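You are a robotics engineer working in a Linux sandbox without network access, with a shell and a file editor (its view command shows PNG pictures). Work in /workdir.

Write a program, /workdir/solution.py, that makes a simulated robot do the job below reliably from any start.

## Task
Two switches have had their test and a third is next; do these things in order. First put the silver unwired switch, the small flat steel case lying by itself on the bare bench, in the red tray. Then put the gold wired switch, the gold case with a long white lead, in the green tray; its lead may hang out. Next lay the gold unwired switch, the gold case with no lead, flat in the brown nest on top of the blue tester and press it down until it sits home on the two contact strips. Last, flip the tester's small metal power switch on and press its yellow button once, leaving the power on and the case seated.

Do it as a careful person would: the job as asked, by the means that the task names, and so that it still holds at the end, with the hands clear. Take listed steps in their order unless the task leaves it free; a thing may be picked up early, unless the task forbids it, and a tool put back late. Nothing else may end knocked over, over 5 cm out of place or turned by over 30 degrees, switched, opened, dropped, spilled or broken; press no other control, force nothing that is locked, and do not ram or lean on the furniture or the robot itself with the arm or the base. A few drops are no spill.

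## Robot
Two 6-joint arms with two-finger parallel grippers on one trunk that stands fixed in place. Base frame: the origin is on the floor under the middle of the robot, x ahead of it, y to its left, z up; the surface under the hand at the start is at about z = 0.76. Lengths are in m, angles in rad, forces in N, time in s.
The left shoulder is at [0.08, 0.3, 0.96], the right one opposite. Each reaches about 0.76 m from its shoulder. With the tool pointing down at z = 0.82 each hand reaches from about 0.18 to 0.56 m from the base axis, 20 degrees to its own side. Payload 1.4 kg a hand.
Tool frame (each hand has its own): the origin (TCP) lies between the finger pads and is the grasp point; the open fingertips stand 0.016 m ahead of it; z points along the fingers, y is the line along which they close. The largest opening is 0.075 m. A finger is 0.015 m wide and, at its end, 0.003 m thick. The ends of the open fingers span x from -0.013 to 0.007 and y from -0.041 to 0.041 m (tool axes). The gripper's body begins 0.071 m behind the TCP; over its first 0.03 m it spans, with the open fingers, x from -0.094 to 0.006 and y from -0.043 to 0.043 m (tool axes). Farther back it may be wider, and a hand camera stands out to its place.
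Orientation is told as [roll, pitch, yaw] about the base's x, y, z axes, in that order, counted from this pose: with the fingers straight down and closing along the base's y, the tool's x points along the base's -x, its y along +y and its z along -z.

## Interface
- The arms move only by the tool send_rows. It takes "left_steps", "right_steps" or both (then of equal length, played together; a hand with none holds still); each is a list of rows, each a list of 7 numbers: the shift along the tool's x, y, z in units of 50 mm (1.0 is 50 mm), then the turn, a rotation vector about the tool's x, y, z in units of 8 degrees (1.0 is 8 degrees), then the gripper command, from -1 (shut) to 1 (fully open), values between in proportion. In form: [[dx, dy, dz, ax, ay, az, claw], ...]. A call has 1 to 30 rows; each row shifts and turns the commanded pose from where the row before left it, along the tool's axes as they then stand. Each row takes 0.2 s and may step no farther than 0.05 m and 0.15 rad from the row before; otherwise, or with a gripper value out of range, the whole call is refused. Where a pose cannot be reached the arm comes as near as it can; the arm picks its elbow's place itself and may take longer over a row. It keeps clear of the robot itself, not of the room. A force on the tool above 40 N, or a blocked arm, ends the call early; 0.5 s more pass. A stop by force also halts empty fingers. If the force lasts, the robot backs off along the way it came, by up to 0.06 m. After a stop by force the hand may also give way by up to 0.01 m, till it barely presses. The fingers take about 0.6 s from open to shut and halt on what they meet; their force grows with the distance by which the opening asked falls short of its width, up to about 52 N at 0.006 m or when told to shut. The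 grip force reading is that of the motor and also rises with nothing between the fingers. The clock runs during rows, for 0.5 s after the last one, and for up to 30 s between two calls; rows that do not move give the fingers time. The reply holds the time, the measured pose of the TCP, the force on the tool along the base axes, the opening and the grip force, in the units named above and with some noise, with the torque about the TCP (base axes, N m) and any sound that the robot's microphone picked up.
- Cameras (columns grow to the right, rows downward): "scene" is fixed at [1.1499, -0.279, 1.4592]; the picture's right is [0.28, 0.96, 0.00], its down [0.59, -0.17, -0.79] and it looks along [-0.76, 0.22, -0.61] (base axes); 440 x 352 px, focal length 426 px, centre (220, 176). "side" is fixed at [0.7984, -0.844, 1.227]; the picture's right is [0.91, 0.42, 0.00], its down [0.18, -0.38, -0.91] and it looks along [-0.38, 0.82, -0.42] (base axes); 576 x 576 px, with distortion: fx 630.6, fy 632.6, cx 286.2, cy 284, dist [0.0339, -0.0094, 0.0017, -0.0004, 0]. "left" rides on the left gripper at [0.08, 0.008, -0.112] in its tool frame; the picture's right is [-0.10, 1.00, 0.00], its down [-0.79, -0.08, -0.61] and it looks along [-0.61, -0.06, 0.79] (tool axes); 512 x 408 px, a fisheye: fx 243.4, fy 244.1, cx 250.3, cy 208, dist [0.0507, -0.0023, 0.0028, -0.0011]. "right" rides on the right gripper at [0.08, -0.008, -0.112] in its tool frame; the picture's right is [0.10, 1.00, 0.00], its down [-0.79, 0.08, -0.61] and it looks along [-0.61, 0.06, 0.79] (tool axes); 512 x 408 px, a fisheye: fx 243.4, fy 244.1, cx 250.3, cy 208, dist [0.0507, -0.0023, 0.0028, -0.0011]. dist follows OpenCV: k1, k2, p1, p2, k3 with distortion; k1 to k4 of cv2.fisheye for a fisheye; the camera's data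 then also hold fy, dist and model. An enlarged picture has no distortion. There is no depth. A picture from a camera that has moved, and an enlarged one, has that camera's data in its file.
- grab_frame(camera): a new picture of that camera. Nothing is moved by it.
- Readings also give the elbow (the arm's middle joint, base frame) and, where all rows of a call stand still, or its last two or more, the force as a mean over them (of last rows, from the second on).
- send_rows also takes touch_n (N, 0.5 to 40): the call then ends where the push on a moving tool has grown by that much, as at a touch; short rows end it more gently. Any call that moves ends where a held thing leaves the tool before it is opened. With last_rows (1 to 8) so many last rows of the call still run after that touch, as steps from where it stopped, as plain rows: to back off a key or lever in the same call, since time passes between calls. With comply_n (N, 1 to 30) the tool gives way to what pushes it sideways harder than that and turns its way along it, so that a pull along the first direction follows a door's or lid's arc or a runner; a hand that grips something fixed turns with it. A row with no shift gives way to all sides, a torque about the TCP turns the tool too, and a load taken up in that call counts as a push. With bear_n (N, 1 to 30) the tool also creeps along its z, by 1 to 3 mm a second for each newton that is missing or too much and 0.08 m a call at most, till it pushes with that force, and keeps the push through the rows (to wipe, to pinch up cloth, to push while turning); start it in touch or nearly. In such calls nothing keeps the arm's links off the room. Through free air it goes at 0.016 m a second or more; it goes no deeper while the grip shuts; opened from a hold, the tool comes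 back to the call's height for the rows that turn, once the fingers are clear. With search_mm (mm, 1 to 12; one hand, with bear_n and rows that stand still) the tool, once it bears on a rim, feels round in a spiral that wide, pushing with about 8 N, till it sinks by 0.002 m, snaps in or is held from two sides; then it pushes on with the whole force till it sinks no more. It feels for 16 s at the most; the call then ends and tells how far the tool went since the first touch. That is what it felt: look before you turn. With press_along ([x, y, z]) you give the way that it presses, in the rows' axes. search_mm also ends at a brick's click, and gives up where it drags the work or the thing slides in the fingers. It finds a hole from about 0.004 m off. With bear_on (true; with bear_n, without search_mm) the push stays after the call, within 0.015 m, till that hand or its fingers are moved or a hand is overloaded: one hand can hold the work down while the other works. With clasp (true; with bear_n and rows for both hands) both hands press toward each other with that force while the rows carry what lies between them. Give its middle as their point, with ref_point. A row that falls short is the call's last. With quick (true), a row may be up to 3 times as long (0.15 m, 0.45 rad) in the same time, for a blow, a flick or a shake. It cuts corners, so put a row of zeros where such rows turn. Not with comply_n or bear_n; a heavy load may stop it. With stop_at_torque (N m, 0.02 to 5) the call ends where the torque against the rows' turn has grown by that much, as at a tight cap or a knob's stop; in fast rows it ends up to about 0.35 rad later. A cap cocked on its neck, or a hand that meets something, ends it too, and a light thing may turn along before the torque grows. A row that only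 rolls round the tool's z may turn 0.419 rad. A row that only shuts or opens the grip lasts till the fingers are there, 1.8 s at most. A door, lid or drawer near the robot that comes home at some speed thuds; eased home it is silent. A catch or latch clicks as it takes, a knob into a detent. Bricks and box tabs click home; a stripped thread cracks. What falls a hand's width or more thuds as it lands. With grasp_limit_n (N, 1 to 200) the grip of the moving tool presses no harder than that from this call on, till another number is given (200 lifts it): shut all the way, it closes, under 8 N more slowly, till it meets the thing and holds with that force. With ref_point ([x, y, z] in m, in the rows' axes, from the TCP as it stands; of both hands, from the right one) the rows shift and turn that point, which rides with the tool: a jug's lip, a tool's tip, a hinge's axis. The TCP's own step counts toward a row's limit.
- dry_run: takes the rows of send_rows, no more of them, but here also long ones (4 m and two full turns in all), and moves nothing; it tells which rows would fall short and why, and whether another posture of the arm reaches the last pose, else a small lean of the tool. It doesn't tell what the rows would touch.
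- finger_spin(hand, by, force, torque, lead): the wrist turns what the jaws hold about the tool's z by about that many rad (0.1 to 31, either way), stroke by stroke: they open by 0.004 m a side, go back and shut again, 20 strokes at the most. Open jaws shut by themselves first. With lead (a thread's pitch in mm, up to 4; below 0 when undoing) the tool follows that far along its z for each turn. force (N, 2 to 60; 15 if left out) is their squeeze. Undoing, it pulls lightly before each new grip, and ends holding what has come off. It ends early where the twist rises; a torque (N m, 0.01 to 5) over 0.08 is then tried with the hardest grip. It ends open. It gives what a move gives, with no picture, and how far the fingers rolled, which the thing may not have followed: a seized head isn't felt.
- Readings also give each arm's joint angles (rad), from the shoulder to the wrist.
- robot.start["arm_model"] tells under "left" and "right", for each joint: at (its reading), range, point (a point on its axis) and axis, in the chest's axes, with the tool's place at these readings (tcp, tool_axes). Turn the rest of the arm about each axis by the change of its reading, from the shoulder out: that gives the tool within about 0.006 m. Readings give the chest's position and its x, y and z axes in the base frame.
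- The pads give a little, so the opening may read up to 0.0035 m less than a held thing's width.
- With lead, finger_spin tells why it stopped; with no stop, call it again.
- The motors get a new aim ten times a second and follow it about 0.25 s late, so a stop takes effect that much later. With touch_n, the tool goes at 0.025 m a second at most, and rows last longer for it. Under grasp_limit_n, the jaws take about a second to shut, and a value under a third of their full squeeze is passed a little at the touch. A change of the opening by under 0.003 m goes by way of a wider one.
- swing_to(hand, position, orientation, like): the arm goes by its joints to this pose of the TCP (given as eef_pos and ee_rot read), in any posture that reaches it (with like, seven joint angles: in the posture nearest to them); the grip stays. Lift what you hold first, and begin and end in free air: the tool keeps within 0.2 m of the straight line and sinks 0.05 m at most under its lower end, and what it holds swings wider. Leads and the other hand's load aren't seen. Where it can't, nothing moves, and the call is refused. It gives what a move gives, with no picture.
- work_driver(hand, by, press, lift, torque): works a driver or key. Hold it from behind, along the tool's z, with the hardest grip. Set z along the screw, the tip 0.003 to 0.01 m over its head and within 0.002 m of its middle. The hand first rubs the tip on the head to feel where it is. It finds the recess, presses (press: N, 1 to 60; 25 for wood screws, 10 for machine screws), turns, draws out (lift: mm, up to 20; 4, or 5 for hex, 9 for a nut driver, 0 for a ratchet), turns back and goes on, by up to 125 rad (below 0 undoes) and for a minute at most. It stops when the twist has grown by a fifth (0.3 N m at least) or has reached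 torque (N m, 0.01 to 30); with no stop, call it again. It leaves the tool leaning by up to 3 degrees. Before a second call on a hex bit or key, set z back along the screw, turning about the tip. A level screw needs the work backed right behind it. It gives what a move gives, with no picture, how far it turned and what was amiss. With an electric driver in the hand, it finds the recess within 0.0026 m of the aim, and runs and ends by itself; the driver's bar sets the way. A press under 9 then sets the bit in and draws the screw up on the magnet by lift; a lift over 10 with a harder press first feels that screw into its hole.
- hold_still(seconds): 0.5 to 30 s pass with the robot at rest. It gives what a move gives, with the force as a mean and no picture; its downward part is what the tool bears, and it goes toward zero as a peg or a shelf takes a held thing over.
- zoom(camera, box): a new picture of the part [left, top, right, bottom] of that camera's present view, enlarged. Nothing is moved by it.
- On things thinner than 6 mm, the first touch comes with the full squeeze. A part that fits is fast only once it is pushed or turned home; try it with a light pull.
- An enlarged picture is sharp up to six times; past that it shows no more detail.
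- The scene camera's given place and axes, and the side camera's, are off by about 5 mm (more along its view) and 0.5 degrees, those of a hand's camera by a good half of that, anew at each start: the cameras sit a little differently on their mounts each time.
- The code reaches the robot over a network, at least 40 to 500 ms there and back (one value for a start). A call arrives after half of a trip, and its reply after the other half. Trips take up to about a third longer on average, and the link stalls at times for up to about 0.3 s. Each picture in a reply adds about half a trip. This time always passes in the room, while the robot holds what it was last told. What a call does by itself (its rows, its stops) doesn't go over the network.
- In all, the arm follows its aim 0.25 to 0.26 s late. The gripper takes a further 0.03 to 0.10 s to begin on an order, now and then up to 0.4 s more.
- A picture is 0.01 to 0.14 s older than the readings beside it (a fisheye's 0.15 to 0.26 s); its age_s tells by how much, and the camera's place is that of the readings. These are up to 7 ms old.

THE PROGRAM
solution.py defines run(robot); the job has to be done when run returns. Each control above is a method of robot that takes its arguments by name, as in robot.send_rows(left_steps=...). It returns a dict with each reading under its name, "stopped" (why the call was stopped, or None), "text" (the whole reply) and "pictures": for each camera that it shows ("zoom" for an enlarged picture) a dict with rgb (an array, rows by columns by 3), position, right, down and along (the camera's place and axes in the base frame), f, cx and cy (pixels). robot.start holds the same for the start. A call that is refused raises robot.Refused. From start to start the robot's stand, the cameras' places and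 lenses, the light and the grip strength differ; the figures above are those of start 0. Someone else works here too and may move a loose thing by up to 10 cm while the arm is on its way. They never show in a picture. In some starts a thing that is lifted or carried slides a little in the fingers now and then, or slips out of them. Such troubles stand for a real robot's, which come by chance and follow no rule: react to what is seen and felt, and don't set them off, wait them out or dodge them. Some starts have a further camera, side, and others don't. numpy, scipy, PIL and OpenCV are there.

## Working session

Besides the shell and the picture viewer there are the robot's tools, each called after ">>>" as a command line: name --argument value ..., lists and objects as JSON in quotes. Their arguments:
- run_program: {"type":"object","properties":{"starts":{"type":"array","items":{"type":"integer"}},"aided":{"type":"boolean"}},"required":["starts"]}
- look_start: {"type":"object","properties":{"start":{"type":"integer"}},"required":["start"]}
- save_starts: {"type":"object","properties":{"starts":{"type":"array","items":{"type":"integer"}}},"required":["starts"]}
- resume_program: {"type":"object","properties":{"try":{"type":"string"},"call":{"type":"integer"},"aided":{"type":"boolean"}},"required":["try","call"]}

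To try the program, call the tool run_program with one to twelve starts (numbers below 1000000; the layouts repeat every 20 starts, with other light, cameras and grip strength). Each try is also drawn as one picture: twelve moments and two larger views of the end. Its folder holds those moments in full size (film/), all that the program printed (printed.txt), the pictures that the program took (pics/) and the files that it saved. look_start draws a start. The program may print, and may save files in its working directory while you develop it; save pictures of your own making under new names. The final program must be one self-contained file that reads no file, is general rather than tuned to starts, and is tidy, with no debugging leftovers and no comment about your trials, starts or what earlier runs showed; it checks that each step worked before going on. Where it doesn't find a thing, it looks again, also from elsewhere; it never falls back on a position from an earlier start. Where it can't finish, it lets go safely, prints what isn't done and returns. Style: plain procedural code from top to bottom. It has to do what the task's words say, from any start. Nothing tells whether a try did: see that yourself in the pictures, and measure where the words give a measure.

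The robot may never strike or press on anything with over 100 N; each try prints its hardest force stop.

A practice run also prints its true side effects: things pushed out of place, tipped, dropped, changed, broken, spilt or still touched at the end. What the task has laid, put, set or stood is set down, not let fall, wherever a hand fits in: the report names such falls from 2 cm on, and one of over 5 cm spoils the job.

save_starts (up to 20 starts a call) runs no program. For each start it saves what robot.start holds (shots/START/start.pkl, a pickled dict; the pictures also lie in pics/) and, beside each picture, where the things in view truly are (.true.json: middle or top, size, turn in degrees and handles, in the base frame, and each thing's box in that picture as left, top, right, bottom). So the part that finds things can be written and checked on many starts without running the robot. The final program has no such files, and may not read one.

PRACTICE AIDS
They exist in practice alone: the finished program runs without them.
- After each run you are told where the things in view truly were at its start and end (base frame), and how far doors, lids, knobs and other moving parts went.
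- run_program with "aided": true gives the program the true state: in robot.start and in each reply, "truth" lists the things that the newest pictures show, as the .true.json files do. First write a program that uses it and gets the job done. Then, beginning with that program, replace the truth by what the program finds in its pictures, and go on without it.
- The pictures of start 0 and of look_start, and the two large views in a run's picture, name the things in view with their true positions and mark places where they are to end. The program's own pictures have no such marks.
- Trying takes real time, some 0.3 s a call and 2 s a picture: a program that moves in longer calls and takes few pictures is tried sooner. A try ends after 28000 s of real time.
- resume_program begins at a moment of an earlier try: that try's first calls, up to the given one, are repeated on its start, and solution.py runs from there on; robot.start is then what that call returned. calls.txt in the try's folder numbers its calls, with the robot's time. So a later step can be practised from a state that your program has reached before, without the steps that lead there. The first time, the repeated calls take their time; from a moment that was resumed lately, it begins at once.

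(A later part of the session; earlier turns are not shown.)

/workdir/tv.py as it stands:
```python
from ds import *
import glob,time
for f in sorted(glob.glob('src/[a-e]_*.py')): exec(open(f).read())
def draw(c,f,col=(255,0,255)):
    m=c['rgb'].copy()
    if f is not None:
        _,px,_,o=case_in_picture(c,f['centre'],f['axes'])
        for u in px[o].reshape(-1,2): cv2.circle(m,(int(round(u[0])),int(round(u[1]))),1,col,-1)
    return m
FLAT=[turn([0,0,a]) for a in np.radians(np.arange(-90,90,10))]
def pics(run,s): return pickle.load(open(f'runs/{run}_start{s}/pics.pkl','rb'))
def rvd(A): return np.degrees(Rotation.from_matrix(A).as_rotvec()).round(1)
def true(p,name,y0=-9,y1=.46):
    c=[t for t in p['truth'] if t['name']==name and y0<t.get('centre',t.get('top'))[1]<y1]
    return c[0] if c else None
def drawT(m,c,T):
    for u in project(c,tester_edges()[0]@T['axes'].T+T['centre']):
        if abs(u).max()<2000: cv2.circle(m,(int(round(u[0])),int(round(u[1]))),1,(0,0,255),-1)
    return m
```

```bash
cd /workdir && cat t16.py; cat t17.py; cat dev.py | head -90; python3 t16.py 019 0 2:75 3:0 11:44 17:44
```

```text
from tv import *
import sys
run,s=sys.argv[1:3]; P=pics(run,s); ims=[]; L=[]
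for a in sys.argv[3:]:
    i,w=a.split(':'); i=int(i); w=float(w)/1000
    c=P[i]['cam']; pl,ax=P[i]['pose']; m=c['rgb'].copy()
    for sd in(-.5,.5):
        u=project(c,pl+ax@(TIP+[0,sd*(w+FINGER_END),0])); cv2.drawMarker(m,(int(u[0]),int(u[1])),(255,0,0),cv2.MARKER_CROSS,25,2)
    ims.append(m); L.append(a)
sheet(ims,3,500,labels=L)
from tv import *
import sys,os
def cal(o,s,po,ps,w=.075):
    tp=po[0]+po[1]@TIP; across=po[1][:,1]*(w+FINGER_END)
    px=[spot_fingertip(o,s,tp+sd*across) for sd in(-.5,.5)]
    if any(p is None for p in px): return None,None,px
    rays=np.array([ray(o,p) for p in px]); L=np.linalg.lstsq(rays.T*[-1,1],across,rcond=None)[0]
    mid=o['position']+L@rays/2
    ps_=spot_fingertip(s,o,ps[0]+ps[1]@TIP)
    sc=o['f']/np.linalg.norm(mid-o['position'])
    return po[1].T@(tp-mid)*1000,(None if ps_ is None else (ps_-project(o,mid))/sc*1000),px
if __name__=='__main__':
  data=[]
  for d in sorted(glob.glob('runs/01[25678]_start*')):
    P=pickle.load(open(d+'/pics.pkl','rb')); ii=[0,2]
    if d.endswith('018_start4'): ii+=[21,23]
    if d[5:] in('017_start0','017_start1','017_start2','018_start0','018_start1'): continue
    out=[]
    for i in ii:
        o,s=P[i],P[i+1]; data.append((d[5:],i,o,s))
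        off,res,_=cal(o['cam'],s['cam'],o['pose'],s['pose'])
        out.append(f"{None if off is None else off.round(1)} res{None if res is None else res.round(1)} drift{np.linalg.norm(o['pose'][0]-s['pose'][0])*1000:.1f}")
    print(d[5:],*out)
  pickle.dump(data,open('tips.pkl','wb'))
# ---- dev hooks
import pickle, time, traceback
np.set_printoptions(precision=4,suppress=True,linewidth=200)
DEV=dict(f=open('dev.txt','w'),pics=[],n=0,truth=None)
def say(*a): print(*a,file=DEV['f'],flush=True)
def rvd(A): return np.degrees(Rotation.from_matrix(A).as_rotvec()).round(1)
def brief(v):
    if isinstance(v,dict) and 'centre' in v: return f"<{(v['centre']*1000).round(1)} {rvd(v['axes'])} "+' '.join(f'{k}={v[k]:.2f}' for k in('support','match','whole') if k in v)+'>'
    if isinstance(v,dict): return 'cam'
    if isinstance(v,np.ndarray) and v.shape==(3,): return str((v*1000).round(1))
    if isinstance(v,np.ndarray) and v.shape==(3,3): return 'R'+str(rvd(v@DOWN))
    if isinstance(v,(list,tuple)): return '['+' '.join(brief(x) for x in v[:4])+']'
    if isinstance(v,float): return '%.4f'%v
    return str(v)
def truths(r,hand):
    t=r.get('truth')
    if not t: return ''
    t=t if isinstance(t,list) else t['things']; DEV['truth']=t; o=[]
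    for x in t:
        if x['name'] in('unwired switch','wired switch') and x['centre'][1]<.46 and (x['centre'][1]>.08)==(hand=='left'): o.append(f"{x['name'][:3]}{[round(v*1000) for v in x['centre']]} y{x['yaw']:.0f} t{x['tilt']}")
        if x['name'] in('tester power switch','test button') and abs(x['now']-(-18 if 'sw' in x['name'] else 0))>1e-4: o.append(f"{x['name'][-6:]}={x['now']}")
    return ' '.join(o)
class Spy:
    def __init__(s,robot): s.robot=robot; s.start=robot.start; s.Refused=robot.Refused
    def __getattr__(s,name):
        def call(**k):
            r=getattr(s.robot,name)(**k); DEV['n']+=1
            if name=='send_rows':
                h='left' if 'left_steps' in k else 'right'
                extra=[l for l in r['text'].split('\n') if not l.startswith(('left_','right_','chest','t:')) and 'allow a turn' not in l]
                say(f"  {DEV['n']} {h[0]} t={r['t']} p={(np.array(r[h+'_eef_pos'])*1000).round(1)} r={np.degrees(r[h+'_ee_rot']).round(1)} F={np.round(r.get(h+'_mean force',r[h+'_wrist_force']),1)} w={r[h+'_grip_width']*1000:.1f}",r['stopped'] or '',*extra)
            elif 'pictures' in r:
                say(f"  {DEV['n']} {name} #{len(DEV['pics'])}",truths(r,k.get('camera')))
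                for c in r['pictures'].values(): DEV['pics'].append({'cam':corrected(k['camera'],c) if k['camera'] in SHOULDERS else c,'pose':pose(k['camera']) if k['camera'] in SHOULDERS else None,'truth':DEV['truth'],'n':DEV['n']})
            return r
        return call
def spy(name,enter=False):
    f=globals()[name]
    def g(*a,**k):
        if enter: say('>',name,*map(brief,a))
        try: r=f(*a,**k)
        except Amiss as e:
            if enter: say('!',name,e)
            raise
        if r is not None or not enter: say('=',name,brief(r))
        return r
    g.__name__=name; globals()[name]=g
for n in 'fit_case fit_held_case is_seated spot_tester spot_tray has_lead take_as_level take_as_still'.split(): spy(n)
for n in 'find_fingertips find_case pick lower_onto press find_tray put_in_tray bring_over_tray set_down find_tester lay_in_nest aim_at_nest see_on_tester pick_from_tester put_back press_on seat_in_nest take_gold_case switch_on display_shows_text push_button back_off withdraw come_down_on'.split():
    if n in globals(): spy(n,True)
_run=run
def run(robot):
    try:
        spy_=Spy(robot); _run(spy_); spy_.grab_frame(camera='scene'); spy_.zoom(camera='scene',box=[220,220,352,352]); say('offsets',*[brief(STATE[h]['offset'])+str(rvd(STATE[h]['twist'])) for h in SHOULDERS])
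    except Exception: say(traceback.format_exc()); print(traceback.format_exc()[-150:])
    finally:
        for p in DEV['pics']:
            p['cam']={k:v for k,v in p['cam'].items() if k not in('tones','gold','silver')}
        pickle.dump(DEV['pics'],open('pics.pkl','wb'))
```

View /workdir/v.png

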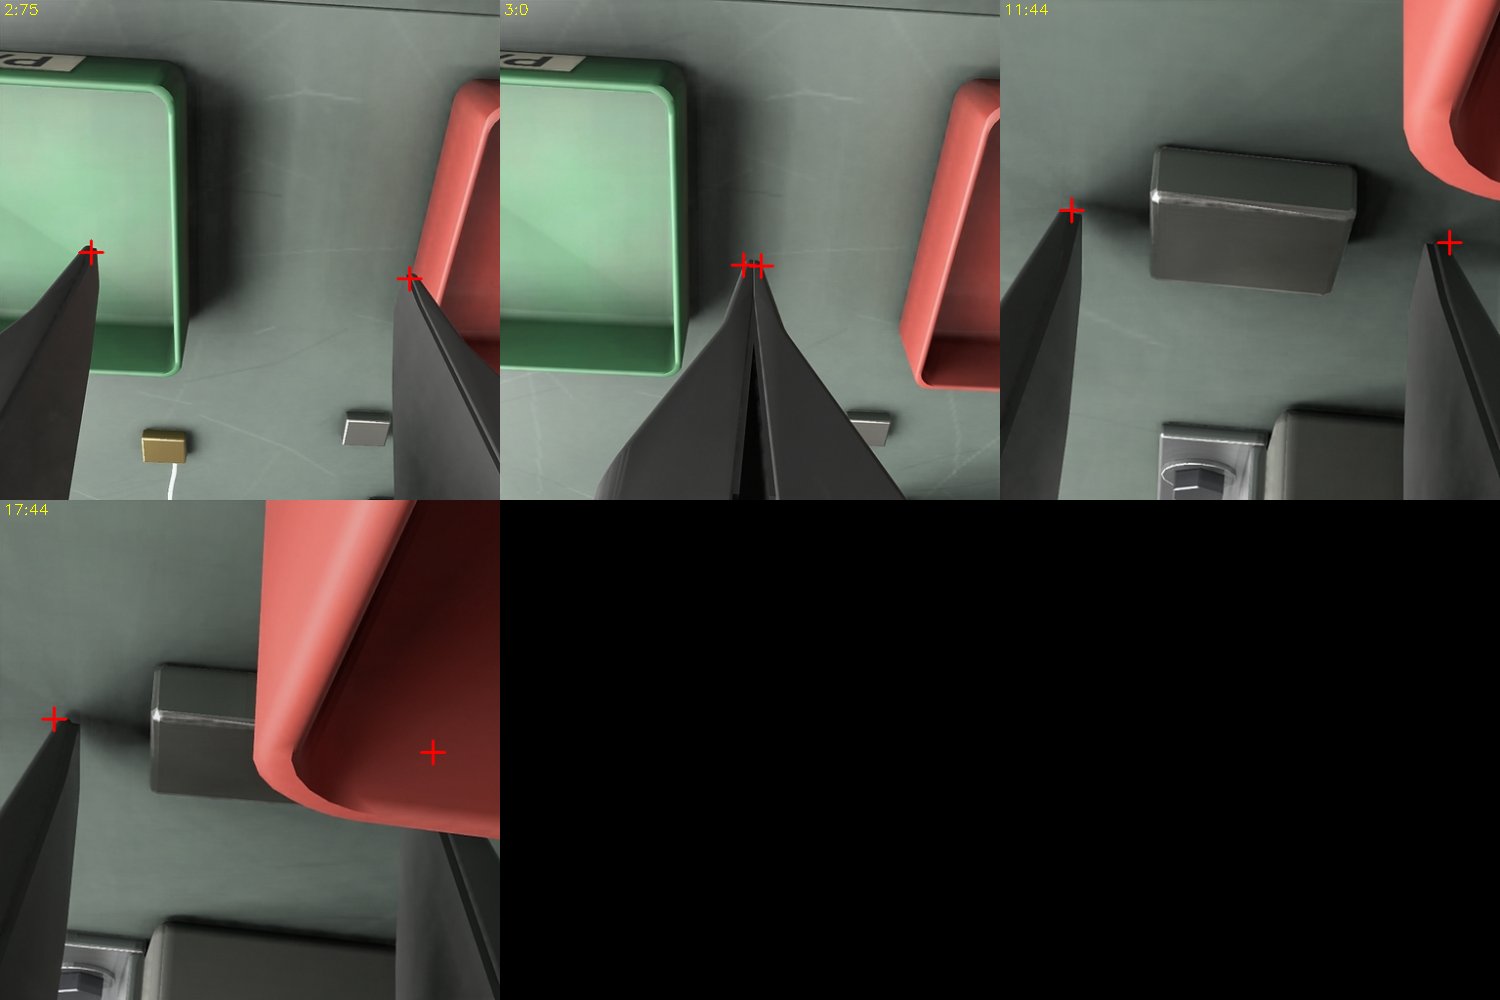

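```bash
cd /workdir && tail -2 runs/019_start*/dev.txt; tail -qn1 runs/01[5678]_start*/dev.txt; ls runs
```

```text
offsets [-2.6 -2.1  0.6][-2.1  2.7 -2.3] [-6.7  0.3  4.2][-1.5  2.8  1. ]
offsets [-4.8 -0.7  3.5][ 3.  -1.2 -8.4] [ 2.1 -1.  -1.7][ 2.3  0.3 -1.3]
offsets [ 3.  -1.3 -5.4][-0.7 -2.8  0.3] [-0.1  2.9 -0. ][-2.6 -6.1  1.6]
offsets [-3.1  0.2  3.9][-1.6  1.8 -2.4] [-4.3 -2.5  1.9][-0.6 -3.5  0.3]
offsets [-2.6 -1.7 -1. ][ 0.4  0.6 -1.6] [-0.9 -1.8  1.3][ 1.   3.7 -0.5]
offsets [-2.   0.3 -6. ][ 1.2 -2.8 -0.2] [-1.  -1.4 -2.1][ 1.1 -0.6 -0.6]
offsets [-3.4 -0.7  1. ][-1.5 -1.  -0.2] [-0.4 -1.8 -0.3][-0.2  0.7  0.1]
offsets [ 0.7  0.3 -2.8][-0.3 -1.9 -2.1] [-2.2  1.8 -0.1][-3.5 -4.   2.2]
offsets [-1.3 -0.6  5.8][-2.1  1.6 -1.4] [ 0.3 -5.2 -3.4][ 0.9  3.4 -0.6]
offsets [-1.8 -5.  -1. ][0.3 1.4 0.7] [ 0.9 -0.4 -5. ][-0.1 -3.   0.1]
offsets [-1.3  1.  -3. ][ 1.   3.8 -1. ] [-2.8  0.6  3.4][-2.1 -0.6  1.2]
offsets [ 0.7 -0.6 -4.8][ 1.  -3.5  1.1] [-3.   2.6 -1.8][ 0.9 -0.5 -0.5]
offsets [ 0.4 -0.7 -1.2][-1.8  0.5 -5.5] [ 4.8 -1.1 -5.9][ 1.1  2.1 -0.6]
offsets [ 1.8 -3.1 -1.1][-0.3 -2.8  4.8] [-1.   0.3  2.1][ 2.7 -1.1 -1.6]
offsets [-1.  -0.6 -2.2][-2.  -0.9  0.8] [ 5.7 -0.9 -1.1][ 2.1  3.3 -1.1]
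offsets [-0.  -0.4 -3.7][-1.3 -0.3  1.8] [-4.9  0.9  5.1][-2.3 -0.7  1.4]
offsets [-6.  -1.5  4.3][0. 0. 0.] [-3.5 -0.4  2.9][-1.6  2.5  1. ]
offsets [-4.2  1.   1.5][ 6.3 -2.  -4.2] [4.4 1.7 0.7][ 2.4 -0.  -1.4]
offsets [-2.5 -2.1  4.4][-1.  -2.5  0.4] [-3.1 -2.7  1.8][-1.5 -6.1  0.9]
offsets [-6.  -1.6  4.3][-0.1  2.8 -0.3] [-3.5 -0.4  2.9][0.  6.3 3.3]
offsets [-5.1  0.6  1.9][ 2.9 -1.5 -8. ] [5.3 1.8 0.5][ 2.4 -4.5 -1.4]
offsets [-7.1 -2.   4.3][ 0.8  0.5 -1.3] [0. 0. 0.][ 0.7  5.1 -0.3]
002_start0
003_start1
004_start1
005_start0
005_start1
005_start11
005_start13
005_start14
005_start16
005_start2
005_start3
005_start5
005_start7
005_start8
005_start9
006_start1
006_start2
007_start1
007_start4
008_start1
008_start2
009_start1
010_start1
010_start2
010_start6
011_start2
011_start6
012_start0
012_start10
012_start12
012_start15
012_start17
012_start18
012_start19
012_start6
013_start0
013_start2
014_start0
014_start2
015_start20
015_start21
015_start22
015_start23
015_start24
015_start25
015_start26
015_start27
016_start28
016_start29
016_start30
016_start31
016_start32
016_start33
016_start34
016_start35
017_start0
017_start1
017_start2
018_start0
018_start1
018_start4
019_start0
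019_start2
019_start28
019_start4tail: option used in invalid context -- 2
```

```bash
cd /workdir && cat > t20.py <<'E'
import glob,re,numpy as np
def P(l):
    m=re.match(r'\s+\d+ ([lr]) t=\S+ p=\[(.*?)\] r=\[(.*?)\] F=\[(.*?)\] w=(\S+)',l)
    return m and (m[1],*[np.array(m[i].split(),float) for i in(2,3,4)],float(m[5]))
for d in sorted(glob.glob('runs/01[25-9]_start*')+glob.glob('runs/02*_start*')):
    try: L=open(d+'/dev.txt').read().split('\n')
    except: continue
    inp=False
    for i,l in enumerate(L):
        if l.startswith('> pick '): inp=l.split()[2:4]; rows=[]; lo=False
        elif inp and l.startswith('> lower_onto'): lo=True; rows=rows[-1:]
        elif inp and l.startswith(('!','>')): inp=False
        elif inp and P(l):
            p=P(l)
            if lo and p[4]<30:
                a=rows[-1]
                stall=sum(4-(u[1][2]-v[1][2]) for u,v in zip(rows[-4:-1],rows[-3:]))
                print(d[5:],*inp,'F',a[3],'pitch',a[2][1],'stall %.1f'%stall,'slide',(p[1]-a[1]).round(1),'dp %.1f'%(p[2][1]-a[2][1]),'w',p[4]); inp=False
            rows.append(p)
E
python3 t20.py
```

```text
012_start0 right silver F [-7.5 -1.1  6.1] pitch -31.4 stall 5.8 slide [5.5 2.2 0.8] dp -0.6 w 23.0
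012_start0 right gold F [-6.1  0.3  5.8] pitch -30.8 stall 6.7 slide [1.7 0.2 0. ] dp -0.3 w 22.9
012_start0 left gold F [-6.6  1.6  7.8] pitch -39.4 stall 8.3 slide [ 5.6 -1.8  0.3] dp -1.3 w 23.0
012_start10 right silver F [-0.6  0.2  6.8] pitch -31.1 stall 6.5 slide [3.8 0.6 0.1] dp -1.2 w 23.1
012_start10 right gold F [2.2 0.2 4.8] pitch -29.5 stall 7.1 slide [ 0.7  0.9 -0.3] dp -0.3 w 23.0
012_start10 left gold F [-3.2 -1.   7.8] pitch -42.1 stall 5.7 slide [2.2 0.  0.3] dp -0.9 w 23.1
012_start12 right silver F [-1.   0.2  5.1] pitch -34.5 stall 4.6 slide [1.  1.3 0.1] dp -0.4 w 23.2
012_start12 right gold F [ 1.8 -0.5  7.4] pitch -31.3 stall 8.2 slide [2.  0.7 0.2] dp -0.9 w 22.7
012_start12 left gold F [-3.5  0.1  6.8] pitch -37.4 stall 5.1 slide [ 3.4  0.5 -0.1] dp -0.9 w 23.0
012_start15 right silver F [2.7 0.2 7.7] pitch -30.7 stall 8.6 slide [ 1.1  0.6 -0.2] dp -0.5 w 23.0
012_start15 right gold F [-3.2  0.3  5.1] pitch -29.6 stall 6.2 slide [ 3.3 -0.2  0. ] dp -0.9 w 22.9
012_start15 left gold F [-2.1  0.1  7. ] pitch -37.2 stall 5.7 slide [ 2.6 -0.4 -0.3] dp -0.8 w 23.1
012_start17 right silver F [-0.9 -0.8  6.5] pitch -30.1 stall 7.3 slide [2.7 0.7 0. ] dp -0.8 w 23.2
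012_start17 right gold F [-2.1 -0.3  6.2] pitch -29.4 stall 8.0 slide [2.5 0.9 0. ] dp -0.7 w 22.9
012_start17 left gold F [-7.8  0.4  8.4] pitch -37.9 stall 6.2 slide [ 6.5 -0.2  0.6] dp -1.3 w 22.8
012_start18 right silver F [-5.7 -0.8  6.7] pitch -31.1 stall 6.2 slide [ 3.8 -0.8  0.2] dp -1.0 w 22.9
012_start18 right gold F [ 1.9 -0.5  6.3] pitch -31.4 stall 7.3 slide [1.1 1.  0. ] dp -0.6 w 23.1
012_start18 left gold F [-7.4  2.   9.4] pitch -38.3 stall 7.0 slide [ 6.2 -1.4  0.3] dp -1.5 w 23.0
012_start19 right silver F [1.2 0.8 5.8] pitch -30.2 stall 7.8 slide [ 1.  -0.4 -0.3] dp -0.4 w 22.6
012_start19 right gold F [-3.8 -0.4  4.2] pitch -27.2 stall 6.5 slide [ 4.7  1.2 -0.1] dp -1.2 w 23.0
012_start19 left gold F [-5.3 -1.   6.7] pitch -37.6 stall 6.7 slide [ 3.5  1.8 -0.3] dp -0.9 w 23.1
012_start6 right silver F [-1.7 -0.2  6.1] pitch -30.7 stall 7.0 slide [3.4 0.6 0.1] dp -0.6 w 23.1
012_start6 right gold F [ 0.2 -0.2  6.2] pitch -29.7 stall 8.0 slide [ 1.2  1.7 -0.2] dp -0.5 w 23.1
012_start6 left gold F [-2.  -0.   9.3] pitch -36.5 stall 8.6 slide [ 1.9 -0.1  0. ] dp -1.0 w 23.0
015_start20 right silver F [-3.  -0.8  5.9] pitch -32.7 stall 5.3 slide [3.6 1.6 0.1] dp -0.8 w 22.8
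015_start20 right gold F [-6.8  0.9  7.5] pitch -33.1 stall 7.3 slide [ 4.9 -0.8  1. ] dp -0.9 w 23.2
015_start20 left gold F [-4.1  0.8  8.2] pitch -39.8 stall 6.4 slide [ 4.1 -0.4  0.2] dp -1.2 w 23.2
015_start21 right silver F [-0.9  0.1  3.4] pitch -29.4 stall 6.3 slide [ 0.4  0.6 -0.5] dp -0.1 w 22.7
015_start21 right gold F [1.5 0.  5.9] pitch -30.1 stall 7.1 slide [ 1.1  1.1 -0.1] dp -0.4 w 22.9
015_start21 left gold F [-2.6 -0.1  6.6] pitch -35.3 stall 4.8 slide [ 3.2  0.1 -0.1] dp -0.9 w 23.0
015_start22 right silver F [-0.2  0.5  6. ] pitch -25.4 stall 5.6 slide [ 1.4  1.9 -0.4] dp -0.4 w 22.9
015_start22 right gold F [-0.6 -0.2  5.9] pitch -23.0 stall 4.7 slide [ 3.5  1.7 -0.6] dp -0.9 w 23.2
015_start22 left gold F [-6.3 -0.4 11.3] pitch -35.3 stall 7.3 slide [ 4.8 -0.3 -0.4] dp -1.2 w 23.0
015_start23 right silver F [-2.  -0.3  5.3] pitch -25.4 stall 8.0 slide [ 3.6  0.4 -0.3] dp -0.8 w 22.8
015_start23 right gold F [-1.9 -0.1  5.7] pitch -25.7 stall 6.8 slide [ 2.1  1.3 -0.6] dp -0.7 w 23.0
015_start23 left gold F [-3.9  0.3  8.2] pitch -39.3 stall 7.4 slide [3.7 0.1 0. ] dp -1.1 w 23.3
015_start24 right silver F [1.7 2.1 7.4] pitch -32.3 stall 8.3 slide [ 1.2 -0.6  0. ] dp -0.7 w 23.0
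015_start24 right gold F [-1.3 -0.3  7.3] pitch -32.9 stall 8.4 slide [2.7 0.2 0.6] dp -0.9 w 23.1
015_start24 left gold F [-8.9 -0.1  7.1] pitch -36.4 stall 4.7 slide [4.5 0.2 0.1] dp -0.8 w 23.2
015_start25 right silver F [2.8 1.6 7.5] pitch -28.9 stall 7.0 slide [ 0.6 -1.  -0.2] dp -0.5 w 22.9
015_start25 right gold F [ 0.8 -0.2  5.9] pitch -28.6 stall 6.8 slide [1.3 1.1 0.3] dp -0.5 w 23.2
015_start25 left gold F [-7.4  0.9  9.4] pitch -34.8 stall 7.5 slide [ 5.8  0.1 -0.3] dp -1.4 w 22.7
015_start26 right silver F [-5.8 -0.9  6.1] pitch -32.0 stall 6.0 slide [ 3.8  0.  -0.1] dp -0.9 w 22.8
015_start26 right gold F [ 0.3 -0.2  5.5] pitch -29.2 stall 7.7 slide [3.8 0.5 0.3] dp -1.1 w 23.1
015_start26 left gold F [-1.7  0.1  7.2] pitch -36.8 stall 4.8 slide [ 1.5 -1.6  0. ] dp -0.5 w 23.1
015_start27 right silver F [-2.9 -1.   4.9] pitch -28.1 stall 5.9 slide [ 3.4 -0.1 -0.1] dp -0.9 w 23.1
015_start27 right gold F [-0.8  0.   4.3] pitch -25.0 stall 5.3 slide [ 1.2  1.8 -0.3] dp -0.3 w 22.9
015_start27 left gold F [-2.6 -0.1  8.7] pitch -34.7 stall 8.2 slide [ 3.7  1.1 -0.2] dp -0.9 w 23.0
016_start28 right silver F [-0.3  0.8  7.7] pitch -32.6 stall 7.8 slide [ 1.4 -1.4 -0.1] dp -0.5 w 22.8
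016_start28 right gold F [-8.6 -0.6  6. ] pitch -32.0 stall 7.7 slide [6.4 0.2 0.6] dp -1.4 w 23.0
016_start28 left gold F [-2.2 -0.1  6.3] pitch -38.8 stall 4.6 slide [1.6 1.5 0. ] dp -0.9 w 22.7
016_start29 right silver F [2.5 1.1 6. ] pitch -28.9 stall 7.9 slide [ 1.1 -0.3 -0.2] dp -0.1 w 23.0
016_start29 right gold F [-2.2  0.2  5.8] pitch -25.9 stall 8.1 slide [ 2.6  0.1 -0.1] dp -0.7 w 23.1
016_start29 left gold F [-2.7  0.1  8.2] pitch -38.0 stall 7.1 slide [3.6 1.2 0.2] dp -1.2 w 23.1
016_start30 right silver F [1.9 1.4 6. ] pitch -30.0 stall 6.6 slide [ 0.5 -2.8 -0.6] dp -0.7 w 22.9
016_start30 right gold F [-8.6 -1.5  5.7] pitch -27.8 stall 6.9 slide [ 6.4  2.3 -0.4] dp -1.1 w 23.2
016_start30 left gold F [-3.6 -0.1 10. ] pitch -41.6 stall 7.7 slide [ 2.8 -0.1  0.3] dp -1.2 w 23.0
016_start31 right silver F [-4.6 -0.9  5.8] pitch -29.8 stall 7.5 slide [ 2.7 -0.8  0.1] dp -0.6 w 23.0
016_start31 right gold F [-2.2 -0.2  6.4] pitch -28.4 stall 6.7 slide [ 4.  -0.3 -0.1] dp -1.0 w 22.9
016_start31 left gold F [-3.2 -0.2  8.3] pitch -34.4 stall 7.7 slide [ 3.6  0.7 -0.3] dp -1.1 w 23.2
016_start32 right silver F [-2.8  0.   6. ] pitch -32.4 stall 5.7 slide [ 2.7 -0.2  0.4] dp -0.9 w 23.0
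016_start32 right gold F [-1.4  0.   6.9] pitch -30.8 stall 7.9 slide [3.5 0.3 0.2] dp -1.0 w 23.0
016_start32 left gold F [-5.3  0.6  7.3] pitch -37.2 stall 6.0 slide [5.3 0.7 0.1] dp -1.0 w 22.7
016_start33 right silver F [-6.8 -2.3  5. ] pitch -27.9 stall 4.3 slide [4.8 1.3 0.3] dp -1.0 w 22.9
016_start33 right gold F [2.7 0.4 6.5] pitch -28.7 stall 8.4 slide [ 2.4 -1.3 -0.3] dp -0.6 w 23.0
016_start33 left gold F [-3.  -0.5  8.6] pitch -34.8 stall 8.5 slide [ 3.6  0.1 -0.4] dp -1.2 w 23.2
016_start34 right silver F [-1.4 -0.1  4.9] pitch -33.6 stall 6.1 slide [ 2.5 -1.   0.5] dp -0.8 w 22.9
016_start34 right gold F [-1.6 -0.8  6.7] pitch -32.7 stall 8.2 slide [3.1 1.6 0.4] dp -1.0 w 22.9
016_start34 left gold F [-9.8 -0.3  8.8] pitch -35.8 stall 6.1 slide [ 7.6 -0.4  0.2] dp -1.7 w 23.1
016_start35 right silver F [-9.8 -1.7  5.8] pitch -29.8 stall 6.2 slide [ 6.6 -0.3  0.5] dp -1.3 w 23.0
016_start35 right gold F [-7.4  0.8  6.4] pitch -29.1 stall 8.7 slide [ 5.8 -1.  -0.1] dp -1.3 w 23.1
016_start35 left gold F [-0.8 -0.8  7.8] pitch -37.0 stall 6.0 slide [ 1.5  0.6 -0.1] dp -0.8 w 22.9
017_start0 right silver F [-7.7 -1.3  6. ] pitch -31.9 stall 7.2 slide [2.6 2.  0.1] dp -0.3 w 23.1
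017_start0 right gold F [-5.   0.5  4.9] pitch -30.9 stall 8.2 slide [ 3.7 -0.6  0.5] dp -0.9 w 22.9
017_start1 right silver F [0.3 0.1 5. ] pitch -29.5 stall 5.5 slide [ 1.8 -0.8 -0.2] dp -0.4 w 23.0
017_start1 right silver F [3.4 0.7 3.6] pitch -30.2 stall 5.6 slide [0.3 0.5 0. ] dp -0.2 w 23.1
017_start1 right gold F [-6.8 -0.9  6. ] pitch -28.5 stall 6.9 slide [5.3 1.2 0.1] dp -1.0 w 23.0
017_start1 right gold F [-3.7 -0.5  6.8] pitch -28.6 stall 8.5 slide [4.4 0.3 0.3] dp -1.2 w 23.1
017_start1 left gold F [-4.5 -0.6  8.4] pitch -34.5 stall 6.7 slide [ 2.1  1.5 -0.1] dp -0.5 w 22.9
017_start1 left gold F [0.  0.3 6.8] pitch -31.5 stall 6.5 slide [ 1.5  3.8 -0.1] dp -0.5 w 17.9
017_start1 left gold F [-0.6 -1.   7.1] pitch -36.1 stall 8.3 slide [ 4.  -0.9 -0.8] dp -0.9 w 23.3
017_start2 right gold F [-8.9 -1.2  6.6] pitch -22.4 stall 8.3 slide [ 7.4  1.1 -0.6] dp -1.4 w 23.2
017_start2 right gold F [-1.8  0.   7.4] pitch -22.9 stall 8.1 slide [ 2.1 -0.7 -0.2] dp -0.5 w 22.9
017_start2 left gold F [-5.2 -0.1 11.1] pitch -34.6 stall 8.4 slide [ 4.2 -0.1 -0.2] dp -1.3 w 23.2
017_start2 left gold F [-3.2 -0.   9.1] pitch -35.2 stall 8.6 slide [ 3.1 -0.8 -0.2] dp -1.0 w 23.0
018_start0 right silver F [-3.1 -0.8  5.7] pitch -31.5 stall 6.6 slide [ 2.1  1.8 -0.1] dp -0.7 w 23.0
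018_start0 right silver F [5.2 0.9 4.1] pitch -9.7 stall 5.2 slide [ 0.8  3.  -0.6] dp -0.6 w 0.2
018_start0 right silver F [ 4.2 -0.1  5.8] pitch -31.2 stall 6.5 slide [ 1.  -0.2  0.1] dp -0.3 w 23.0
018_start0 right gold F [1.6 0.1 8.8] pitch -9.4 stall 7.7 slide [-0.7 -1.  -0.5] dp -0.1 w 23.3
018_start0 right gold F [-3.2 -1.5 12.7] pitch -37.1 stall 7.4 slide [ 2.8  4.2 -0.3] dp -0.4 w 23.4
018_start0 left gold F [-2.5  0.4  9.5] pitch -41.4 stall 7.2 slide [ 2.  -1.   0.2] dp -0.9 w 23.1
018_start0 left gold F [-4.2  0.6  6. ] pitch -39.9 stall 5.5 slide [ 3.4 -0.4  0.3] dp -1.0 w 22.9
018_start1 right silver F [0.7 0.7 5.5] pitch -29.3 stall 7.7 slide [ 2.4 -0.5 -0.1] dp -0.7 w 22.9
018_start1 right gold F [2.7 0.3 7.1] pitch -29.3 stall 8.5 slide [1.6 0.7 0.2] dp -1.0 w 23.0
018_start1 left gold F [-3.8 -0.2  8.2] pitch -36.0 stall 6.9 slide [ 4.5  0.4 -0.1] dp -1.1 w 23.0
018_start1 right silver F [1.1 0.3 6.5] pitch -31.8 stall 7.1 slide [2.1 1.6 0.3] dp -1.1 w 23.0
018_start1 right gold F [2.4 0.8 5.9] pitch -23.8 stall 6.5 slide [-0.8 -1.5 -0.2] dp -0.5 w 23.3
018_start1 left gold F [-1.8 -0.2  5.6] pitch -36.8 stall 5.8 slide [3.2 0.8 0.3] dp -1.1 w 23.1
018_start4 right silver F [2.4 0.8 4.2] pitch -31.9 stall 6.1 slide [0.5 1.1 0.1] dp -0.3 w 22.9
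018_start4 right gold F [-0.3  0.3  6.7] pitch -33.4 stall 7.7 slide [ 1.5 -2.  -0.2] dp -0.6 w 23.2
018_start4 left gold F [-3.6 -0.3  8.9] pitch -38.9 stall 8.1 slide [5.  0.4 0.2] dp -1.4 w 23.2
018_start4 right silver F [1.  0.8 4.7] pitch -28.6 stall 5.6 slide [1.7 0.5 0.3] dp -0.7 w 23.0
018_start4 right gold F [-0.6  0.3  6.8] pitch -33.7 stall 7.8 slide [ 5.1  2.3 -0.1] dp -1.0 w 23.2
018_start4 left gold F [-3.2 -0.   7.7] pitch -38.4 stall 7.7 slide [ 4.9 -0.4 -0.1] dp -1.0 w 0.3
018_start4 left gold F [-2.5 -0.3 10.3] pitch -39.4 stall 8.1 slide [2.8 0.9 0.2] dp -1.3 w 0.2
018_start4 left gold F [-3.3 -1.3  9.5] pitch -39.4 stall 7.4 slide [2.3 0.4 0.3] dp -0.9 w 23.2
018_start4 left gold F [-2.8 -0.7  7.8] pitch -38.4 stall 5.1 slide [2.4 1.2 0. ] dp -0.9 w 23.1
018_start4 left gold F [-3.8  0.2 10.3] pitch -38.0 stall 8.0 slide [ 1.8 -0.1  0.1] dp -0.9 w 22.8
019_start0 right silver F [-7.7 -1.3  5.5] pitch -29.7 stall 8.2 slide [7.7 3.1 0. ] dp -1.7 w 0.0
019_start2 right silver F [-2.  -0.4  6.6] pitch -25.3 stall 8.5 slide [ 2.9  1.3 -0.4] dp -1.0 w 23.0
019_start2 right silver F [-0.9 -0.2  5.4] pitch -6.9 stall 7.5 slide [-0.5 -4.1 -0.2] dp 0.2 w 23.2
019_start2 right gold F [-3.4 -0.3  6.8] pitch -22.8 stall 7.8 slide [ 3.4  0.5 -0.2] dp -0.8 w 23.2
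019_start28 right silver F [-1.8  0.1  7.2] pitch -34.2 stall 8.5 slide [ 1.4 -2.5 -0.1] dp -0.6 w 22.9
019_start28 right silver F [-0.5  0.3  5.9] pitch -12.1 stall 8.1 slide [ 0.  -3.6 -0.4] dp 0.1 w 23.0
019_start28 right gold F [-2.3 -0.2  6.1] pitch -32.5 stall 7.2 slide [3.4 0.8 0.4] dp -0.9 w 23.2
019_start28 right gold F [ 5.8 -0.2  4.3] pitch -10.1 stall 5.0 slide [ 0.3  1.  -0.2] dp -0.1 w 23.0
019_start28 left gold F [-3.3 -0.4 10.6] pitch -39.2 stall 8.3 slide [4.2 1.1 0.2] dp -1.2 w 23.1
019_start4 right silver F [1.2 0.7 7.9] pitch -35.1 stall 8.5 slide [2.6 1.8 0.1] dp -0.8 w 22.9
019_start4 right gold F [-0.2  0.1  6.4] pitch -32.7 stall 7.3 slide [ 2.2 -0.6  0.1] dp -0.7 w 23.1
019_start4 left gold F [-6.1 -0.6 10.3] pitch -38.3 stall 8.5 slide [4.5 0.4 0.3] dp -1.0 w 23.1
019_start4 right silver F [0.6 0.3 6.1] pitch -33.0 stall 7.9 slide [ 0.   2.6 -0.2] dp -0.6 w 22.9
019_start4 right gold F [1.5 0.  4.9] pitch -23.2 stall 4.5 slide [ 1.2 -1.1  0.2] dp -0.4 w 23.1
019_start4 left gold F [-1.9 -0.6  7.9] pitch -39.6 stall 5.0 slide [1.3 0.1 0. ] dp -0.5 w 22.9
```

```bash
cd /workdir && awk '/put_in_tray gold/{f=1} f' runs/019_start2/dev.txt | grep -n "" | sed -n '30,135p' | cut -c1-170
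```

```text
30:= take_as_level <[ 524.7 -241.8  758.4] [ 0.  -0.   2.4] support=0.97 match=0.87>
31:  105 r t=124.7 p=[ 525.5 -240.3  807.8] r=[ -2.9 -22.7   3.9] F=[2.3 1.1 1.4] w=43.9 
32:  106 r t=125.9 p=[ 523.  -242.3  790.6] r=[ -2.9 -22.7   3.9] F=[0.8 0.8 2.1] w=43.9 
33:> lower_onto right [ 527.2 -241.7  754.4]
34:  107 r t=127.1 p=[ 523.6 -242.2  787.1] r=[ -2.8 -22.8   3.9] F=[0.  0.4 1.9] w=43.9 
35:  108 r t=128.2 p=[ 522.5 -242.   783.1] r=[ -2.8 -22.8   3.9] F=[-0.4 -0.   2.1] w=43.9 
36:  109 r t=129.4 p=[ 522.9 -241.9  778.8] r=[ -2.9 -22.8   3.9] F=[-0.6  0.2  2.6] w=43.9 
37:  110 r t=130.6 p=[ 522.3 -242.4  773.9] r=[ -2.9 -22.6   3.9] F=[-1.7  0.1  2.3] w=43.9 
38:  111 r t=131.8 p=[ 522.7 -241.8  770.3] r=[ -2.9 -22.6   3.9] F=[-2.7 -0.2  2.2] w=43.9 
39:  112 r t=133.0 p=[ 523.3 -241.8  769.8] r=[ -2.8 -22.8   3.9] F=[-3.  -0.3  4.2] w=43.9 
40:  113 r t=134.2 p=[ 523.3 -241.5  769.7] r=[ -2.8 -22.8   3.9] F=[-3.4 -0.3  6.8] w=43.9 
41:  114 zoom #30 unw[380, -53, 768] y-90 t0 wir[520, -240, 764] y-90 t0
42:= fit_case <[ 523.7 -242.6  757.5] [0.7 0.7 2.8] support=0.88 match=0.85>
43:  115 r t=136.5 p=[ 526.7 -241.   769.5] r=[ -2.7 -23.6   4. ] F=[-3.2 -0.1  4.4] w=23.2 
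44:  116 r t=137.7 p=[ 526.7 -241.   769.5] r=[ -2.7 -23.6   4. ] F=[-2.  -0.1  4.8] w=23.2 
45:> bring_over_tray green <[ 352.9 -301.8  761.4] [0. 0. 0.] whole=1.00>
46:  117 r t=139.7 p=[ 518.7 -242.9  810.8] r=[ -2.9 -21.2   4.1] F=[-0.7 -0.1 -2.8] w=23.2 
47:  118 r t=141.1 p=[ 518.4 -242.9  833.8] r=[ -2.8 -21.2   4.1] F=[ 0.4  0.4 -3.1] w=23.2 
48:  119 r t=142.9 p=[ 436.2 -270.4  837.5] r=[ -2.6 -21.9   2.8] F=[ 5.1  1.7 -0.6] w=23.2 
49:### SLIP ['w', 'bring_over_tray', 'go', None]
50:  120 r t=144.8 p=[ 435.7 -270.7  837. ] r=[ -2.5 -22.1   2.8] F=[ 1.9  0.6 -1. ] w=27.6 
51:  121 r t=146.9 p=[ 435.8 -270.5  837.1] r=[ -2.7 -22.1   3. ] F=[ 2.1  0.4 -0.9] w=0.1 
52:! bring_over_tray the case slipped out of the fingers
53:! put_in_tray the case slipped out of the fingers
54:> back_off right
55:  122 r t=148.7 p=[ 434.3 -271.2  891.9] r=[ -2.7 -21.8   3. ] F=[-0.4  0.1 -3.5] w=0.1 
56:> put_in_tray gold True green
57:> find_tray green [ 352.9 -301.8  761.4]
58:  123 r t=150.7 p=[ 334.9 -301.3  951.6] r=[ -2.6 -18.3   1.6] F=[2.7 1.2 0.8] w=0.1 
59:  124 grab_frame #31 unw[380, -53, 768] y-90 t0 wir[451, -271, 765] y-86 t7
60:= spot_tray <[ 386.7 -299.6  754.4] [0.  0.  1.8] whole=1.00>
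61:= find_tray <[ 386.7 -299.6  754.4] [0.  0.  1.8] whole=1.00>
62:> find_case right gold True
63:  125 r t=152.7 p=[ 412.3 -272.   945.7] r=[ -2.  -16.6   1.9] F=[-5.7 -1.3 -2.2] w=0.1 
64:  126 grab_frame #32 unw[380, -53, 768] y-90 t0 wir[451, -271, 765] y-86 t7
65:  127 zoom #33 unw[380, -53, 768] y-90 t0 wir[451, -271, 765] y-86 t7
66:= fit_case <[ 428.8 -245.3  798.8] [ 1.2 -0.3  3.8] support=0.69 match=0.59>
67:  128 r t=156.5 p=[ 439.9 -271.3  946.9] r=[ -3.1 -16.7  64.6] F=[-3.2  0.3 -1.4] w=0.1 
68:  129 grab_frame #34 unw[380, -53, 768] y-90 t0 wir[451, -271, 765] y-86 t7
69:  130 zoom #35 unw[380, -53, 768] y-90 t0 wir[451, -271, 765] y-86 t7
70:= fit_case <[ 450.3 -253.9  757.8] [ 1.  -1.3  2. ] support=0.67 match=0.66>
71:= find_case <[ 450.1 -254.2  758.4] [ 1.  -1.3  2. ] support=0.67 match=0.66>
72:> pick right gold <[ 450.1 -254.2  758.4] [ 1.  -1.3  2. ] support=0.67 match=0.66>
73:  131 r t=160.4 p=[ 461.1 -254.   841.8] r=[-1.1  1.5  3.9] F=[-6.9 -0.9 -0.3] w=43.6 
74:  132 zoom #36 unw[380, -53, 768] y-90 t0 wir[451, -271, 765] y-86 t7
75:= fit_case None
76:  133 r t=162.1 p=[ 464.8 -254.1  817.9] r=[-1.9  0.9  3.7] F=[-1.6 -0.6  1.8] w=43.6 
77:  134 zoom #37 unw[380, -53, 768] y-90 t0 wir[451, -271, 765] y-86 t7
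78:= fit_case None
79:  135 r t=163.7 p=[ 463.4 -254.1  806. ] r=[-1.9  1.4  3.3] F=[-2.4 -0.2  1.8] w=43.6 
80:  136 r t=164.9 p=[ 464.6 -254.   787.4] r=[-1.9  1.5  3.3] F=[-1.2 -0.1  2. ] w=43.6 
81:> lower_onto right [ 461.6 -254.1  754.4]
82:  137 r t=166.1 p=[ 464.4 -254.1  784.9] r=[-1.9  1.4  3.3] F=[-0.3 -0.2  2.5] w=43.6 
83:  138 r t=167.2 p=[ 463.9 -253.6  784.4] r=[-1.9  1.5  3.3] F=[-2.  -0.5  3.8] w=43.6 
84:  139 r t=168.4 p=[ 463.9 -253.7  784.3] r=[-1.9  1.5  3.3] F=[-1.6 -0.4  5.8] w=43.6 
85:  140 r t=169.6 p=[ 464.  -254.1  784.2] r=[-2.   1.5  3.3] F=[-5.  -0.3  6.8] w=43.3 
86:  141 r t=170.8 p=[ 464.1 -254.7  783.9] r=[-2.   1.5  3.3] F=[-3.   0.1  8.6] w=43.3 
87:  142 r t=172.0 p=[ 464.3 -254.4  783.8] r=[-2.1  1.5  3.3] F=[-5.3 -0.4 10.2] w=43.3 
88:  143 zoom #38 unw[380, -53, 768] y-90 t0 wir[451, -272, 764] y-85 t1
89:= fit_case None
90:! pick the fingers came down beside the case
91:! put_in_tray the fingers came down beside the case
92:> back_off right
93:  144 r t=173.6 p=[ 464.4 -254.5  783.8] r=[-2.1  1.5  3.3] F=[-4.6 -0.5  9.5] w=43.3 
94:  145 r t=175.3 p=[ 459.9 -255.2  808.5] r=[-2.2  3.   3.4] F=[ 1.2 -0.  -2. ] w=43.5 
95:  146 r t=176.9 p=[ 460.8 -254.9  842. ] r=[-2.2  3.1  3.4] F=[ 0.4 -0.6 -2.6] w=43.5 
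96:> put_in_tray gold True green
97:> find_tray green [ 386.7 -299.6  754.4]
98:  147 r t=178.7 p=[ 460.7 -255.2  893.5] r=[-2.2  3.2  3.4] F=[ 1.1 -0.4 -2. ] w=43.5 
99:  148 r t=180.7 p=[ 365.9 -297.9  952.8] r=[ -2.6 -17.8   1.7] F=[2.8 0.7 1. ] w=43.5 
100:  149 grab_frame #39 unw[380, -53, 768] y-90 t0 wir[451, -272, 764] y-86 t4
101:= spot_tray <[ 386.5 -301.1  754.4] [0.  0.  1.7] whole=0.94>
102:= find_tray <[ 386.5 -301.1  754.4] [0.  0.  1.7] whole=0.94>
103:> find_case right gold True
104:  150 r t=182.7 p=[ 423.6 -255.1  947.3] r=[ -2.2 -17.4   1.9] F=[-4.8 -1.3 -1.7] w=43.5 
105:  151 grab_frame #40 unw[380, -53, 768] y-90 t0 wir[451, -272, 764] y-86 t4
106:  152 zoom #41 unw[380, -53, 768] y-90 t0 wir[451, -272, 764] y-86 t4
107:= fit_case <[ 430.2 -246.8  799.8] [-0.1 -0.4 10.6] support=0.61 match=0.63>
108:  153 r t=186.4 p=[ 450.7 -255.9  947. ] r=[ -2.7 -16.9  64.2] F=[-5.6  0.2 -1.8] w=43.5 
109:  154 grab_frame #42 unw[380, -53, 768] y-90 t0 wir[451, -272, 764] y-86 t4
110:  155 zoom #43 unw[380, -53, 768] y-90 t0 wir[451, -272, 764] y-86 t4
111:= fit_case <[ 453.4 -247.8  731.6] [ 0.6 -2.3  3.1] support=0.71 match=0.75>
112:= find_case <[ 449.2 -258.3  758.4] [ 0.6 -2.3  3.1] support=0.71 match=0.75>
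113:> pick right gold <[ 449.2 -258.3  758.4] [ 0.6 -2.3  3.1] support=0.71 match=0.75>
114:  156 r t=190.2 p=[ 462.5 -257.1  841.1] r=[-1.5  1.4  5.4] F=[-6.7 -0.4 -0.6] w=43.5 
115:  157 zoom #44 unw[380, -53, 768] y-90 t0 wir[451, -272, 764] y-86 t4
116:= fit_case None
117:  158 r t=191.9 p=[ 466.  -257.2  817.6] r=[-2.   0.8  4.7] F=[0.2 0.1 1.8] w=43.5 
118:  159 zoom #45 unw[380, -53, 768] y-90 t0 wir[451, -272, 764] y-86 t4
119:= fit_case None
120:  160 r t=193.5 p=[ 462.9 -259.4  805.3] r=[-2.   1.8  4.5] F=[-4.6 -0.1  1.2] w=43.5 
121:  161 r t=194.6 p=[ 464.7 -258.2  786.5] r=[-2.   2.2  4.6] F=[-4.5 -0.6  1.2] w=43.5 
122:> lower_onto right [ 462.6 -258.1  754.4]
123:  162 r t=195.8 p=[ 465.6 -258.4  784.5] r=[-2.   2.1  4.6] F=[-5.6 -0.4  2.2] w=43.5 
124:  163 r t=197.0 p=[ 465.5 -258.4  784.4] r=[-2.   2.1  4.6] F=[-2.5 -0.6  3.8] w=43.5 
125:  164 r t=198.2 p=[ 465.5 -258.1  784.2] r=[-2.1  2.1  4.6] F=[-4.5 -0.3  5.4] w=43.5 
126:  165 r t=199.4 p=[ 465.5 -258.2  784.1] r=[-2.1  2.1  4.6] F=[-4.6 -0.6  7.1] w=43.5 
127:  166 r t=200.6 p=[ 465.6 -258.1  784. ] r=[-2.1  2.1  4.6] F=[-3.2 -0.2  8.2] w=43.3 
128:  167 r t=201.8 p=[ 465.6 -257.9  783.8] r=[-2.2  2.   4.6] F=[-3.5 -0.3  9.8] w=43.3 
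129:  168 r t=203.0 p=[ 465.7 -257.8  783.7] r=[-2.3  2.   4.6] F=[-3.3 -0.6 11.3] w=43.3 
130:  169 zoom #46 unw[380, -53, 768] y-90 t0 wir[451, -272, 764] y-86 t1
131:= fit_case None
132:! pick the fingers came down beside the case
133:! put_in_tray the fingers came down beside the case
134:> back_off right
135:  170 r t=204.5 p=[ 465.8 -257.9  783.7] r=[-2.3  2.   4.7] F=[-3.6 -0.3 10.8] w=43.3 
```

```bash
cd /workdir && python3 t20.py | python3 -c "
import sys,re,numpy as np
R=[]
for l in sys.stdin:
    m=re.search(r'(right|left) \w+ F \[(.*?)\] pitch (\S+) stall (\S+) slide \[(.*?)\]',l)
    F=np.array(m[2].split(),float); s=np.array(m[5].split(),float)
    if float(m[3])<-20: R.append([m[1]=='left',*F,*s])
R=np.array(R,float)
for h in(0,1):
    r=R[R[:,0]==h]; A=np.c_[r[:,1],r[:,3],np.ones(len(r))]
    for a in(A,A[:,[0,2]]):
        c=np.linalg.lstsq(a,r[:,4],rcond=None)[0]; print(h,c.round(2),(a@c-r[:,4]).std().round(2),r[:,4].mean().round(1),r[:,4].std().round(1))
"
```

```text
0 [-0.43  0.1   1.4 ] 1.01 2.7 1.8
0 [-0.43  1.99] 1.01 2.7 1.8
1 [-0.55 -0.03  1.72] 0.92 3.6 1.5
1 [-0.54  1.47] 0.92 3.6 1.5
```

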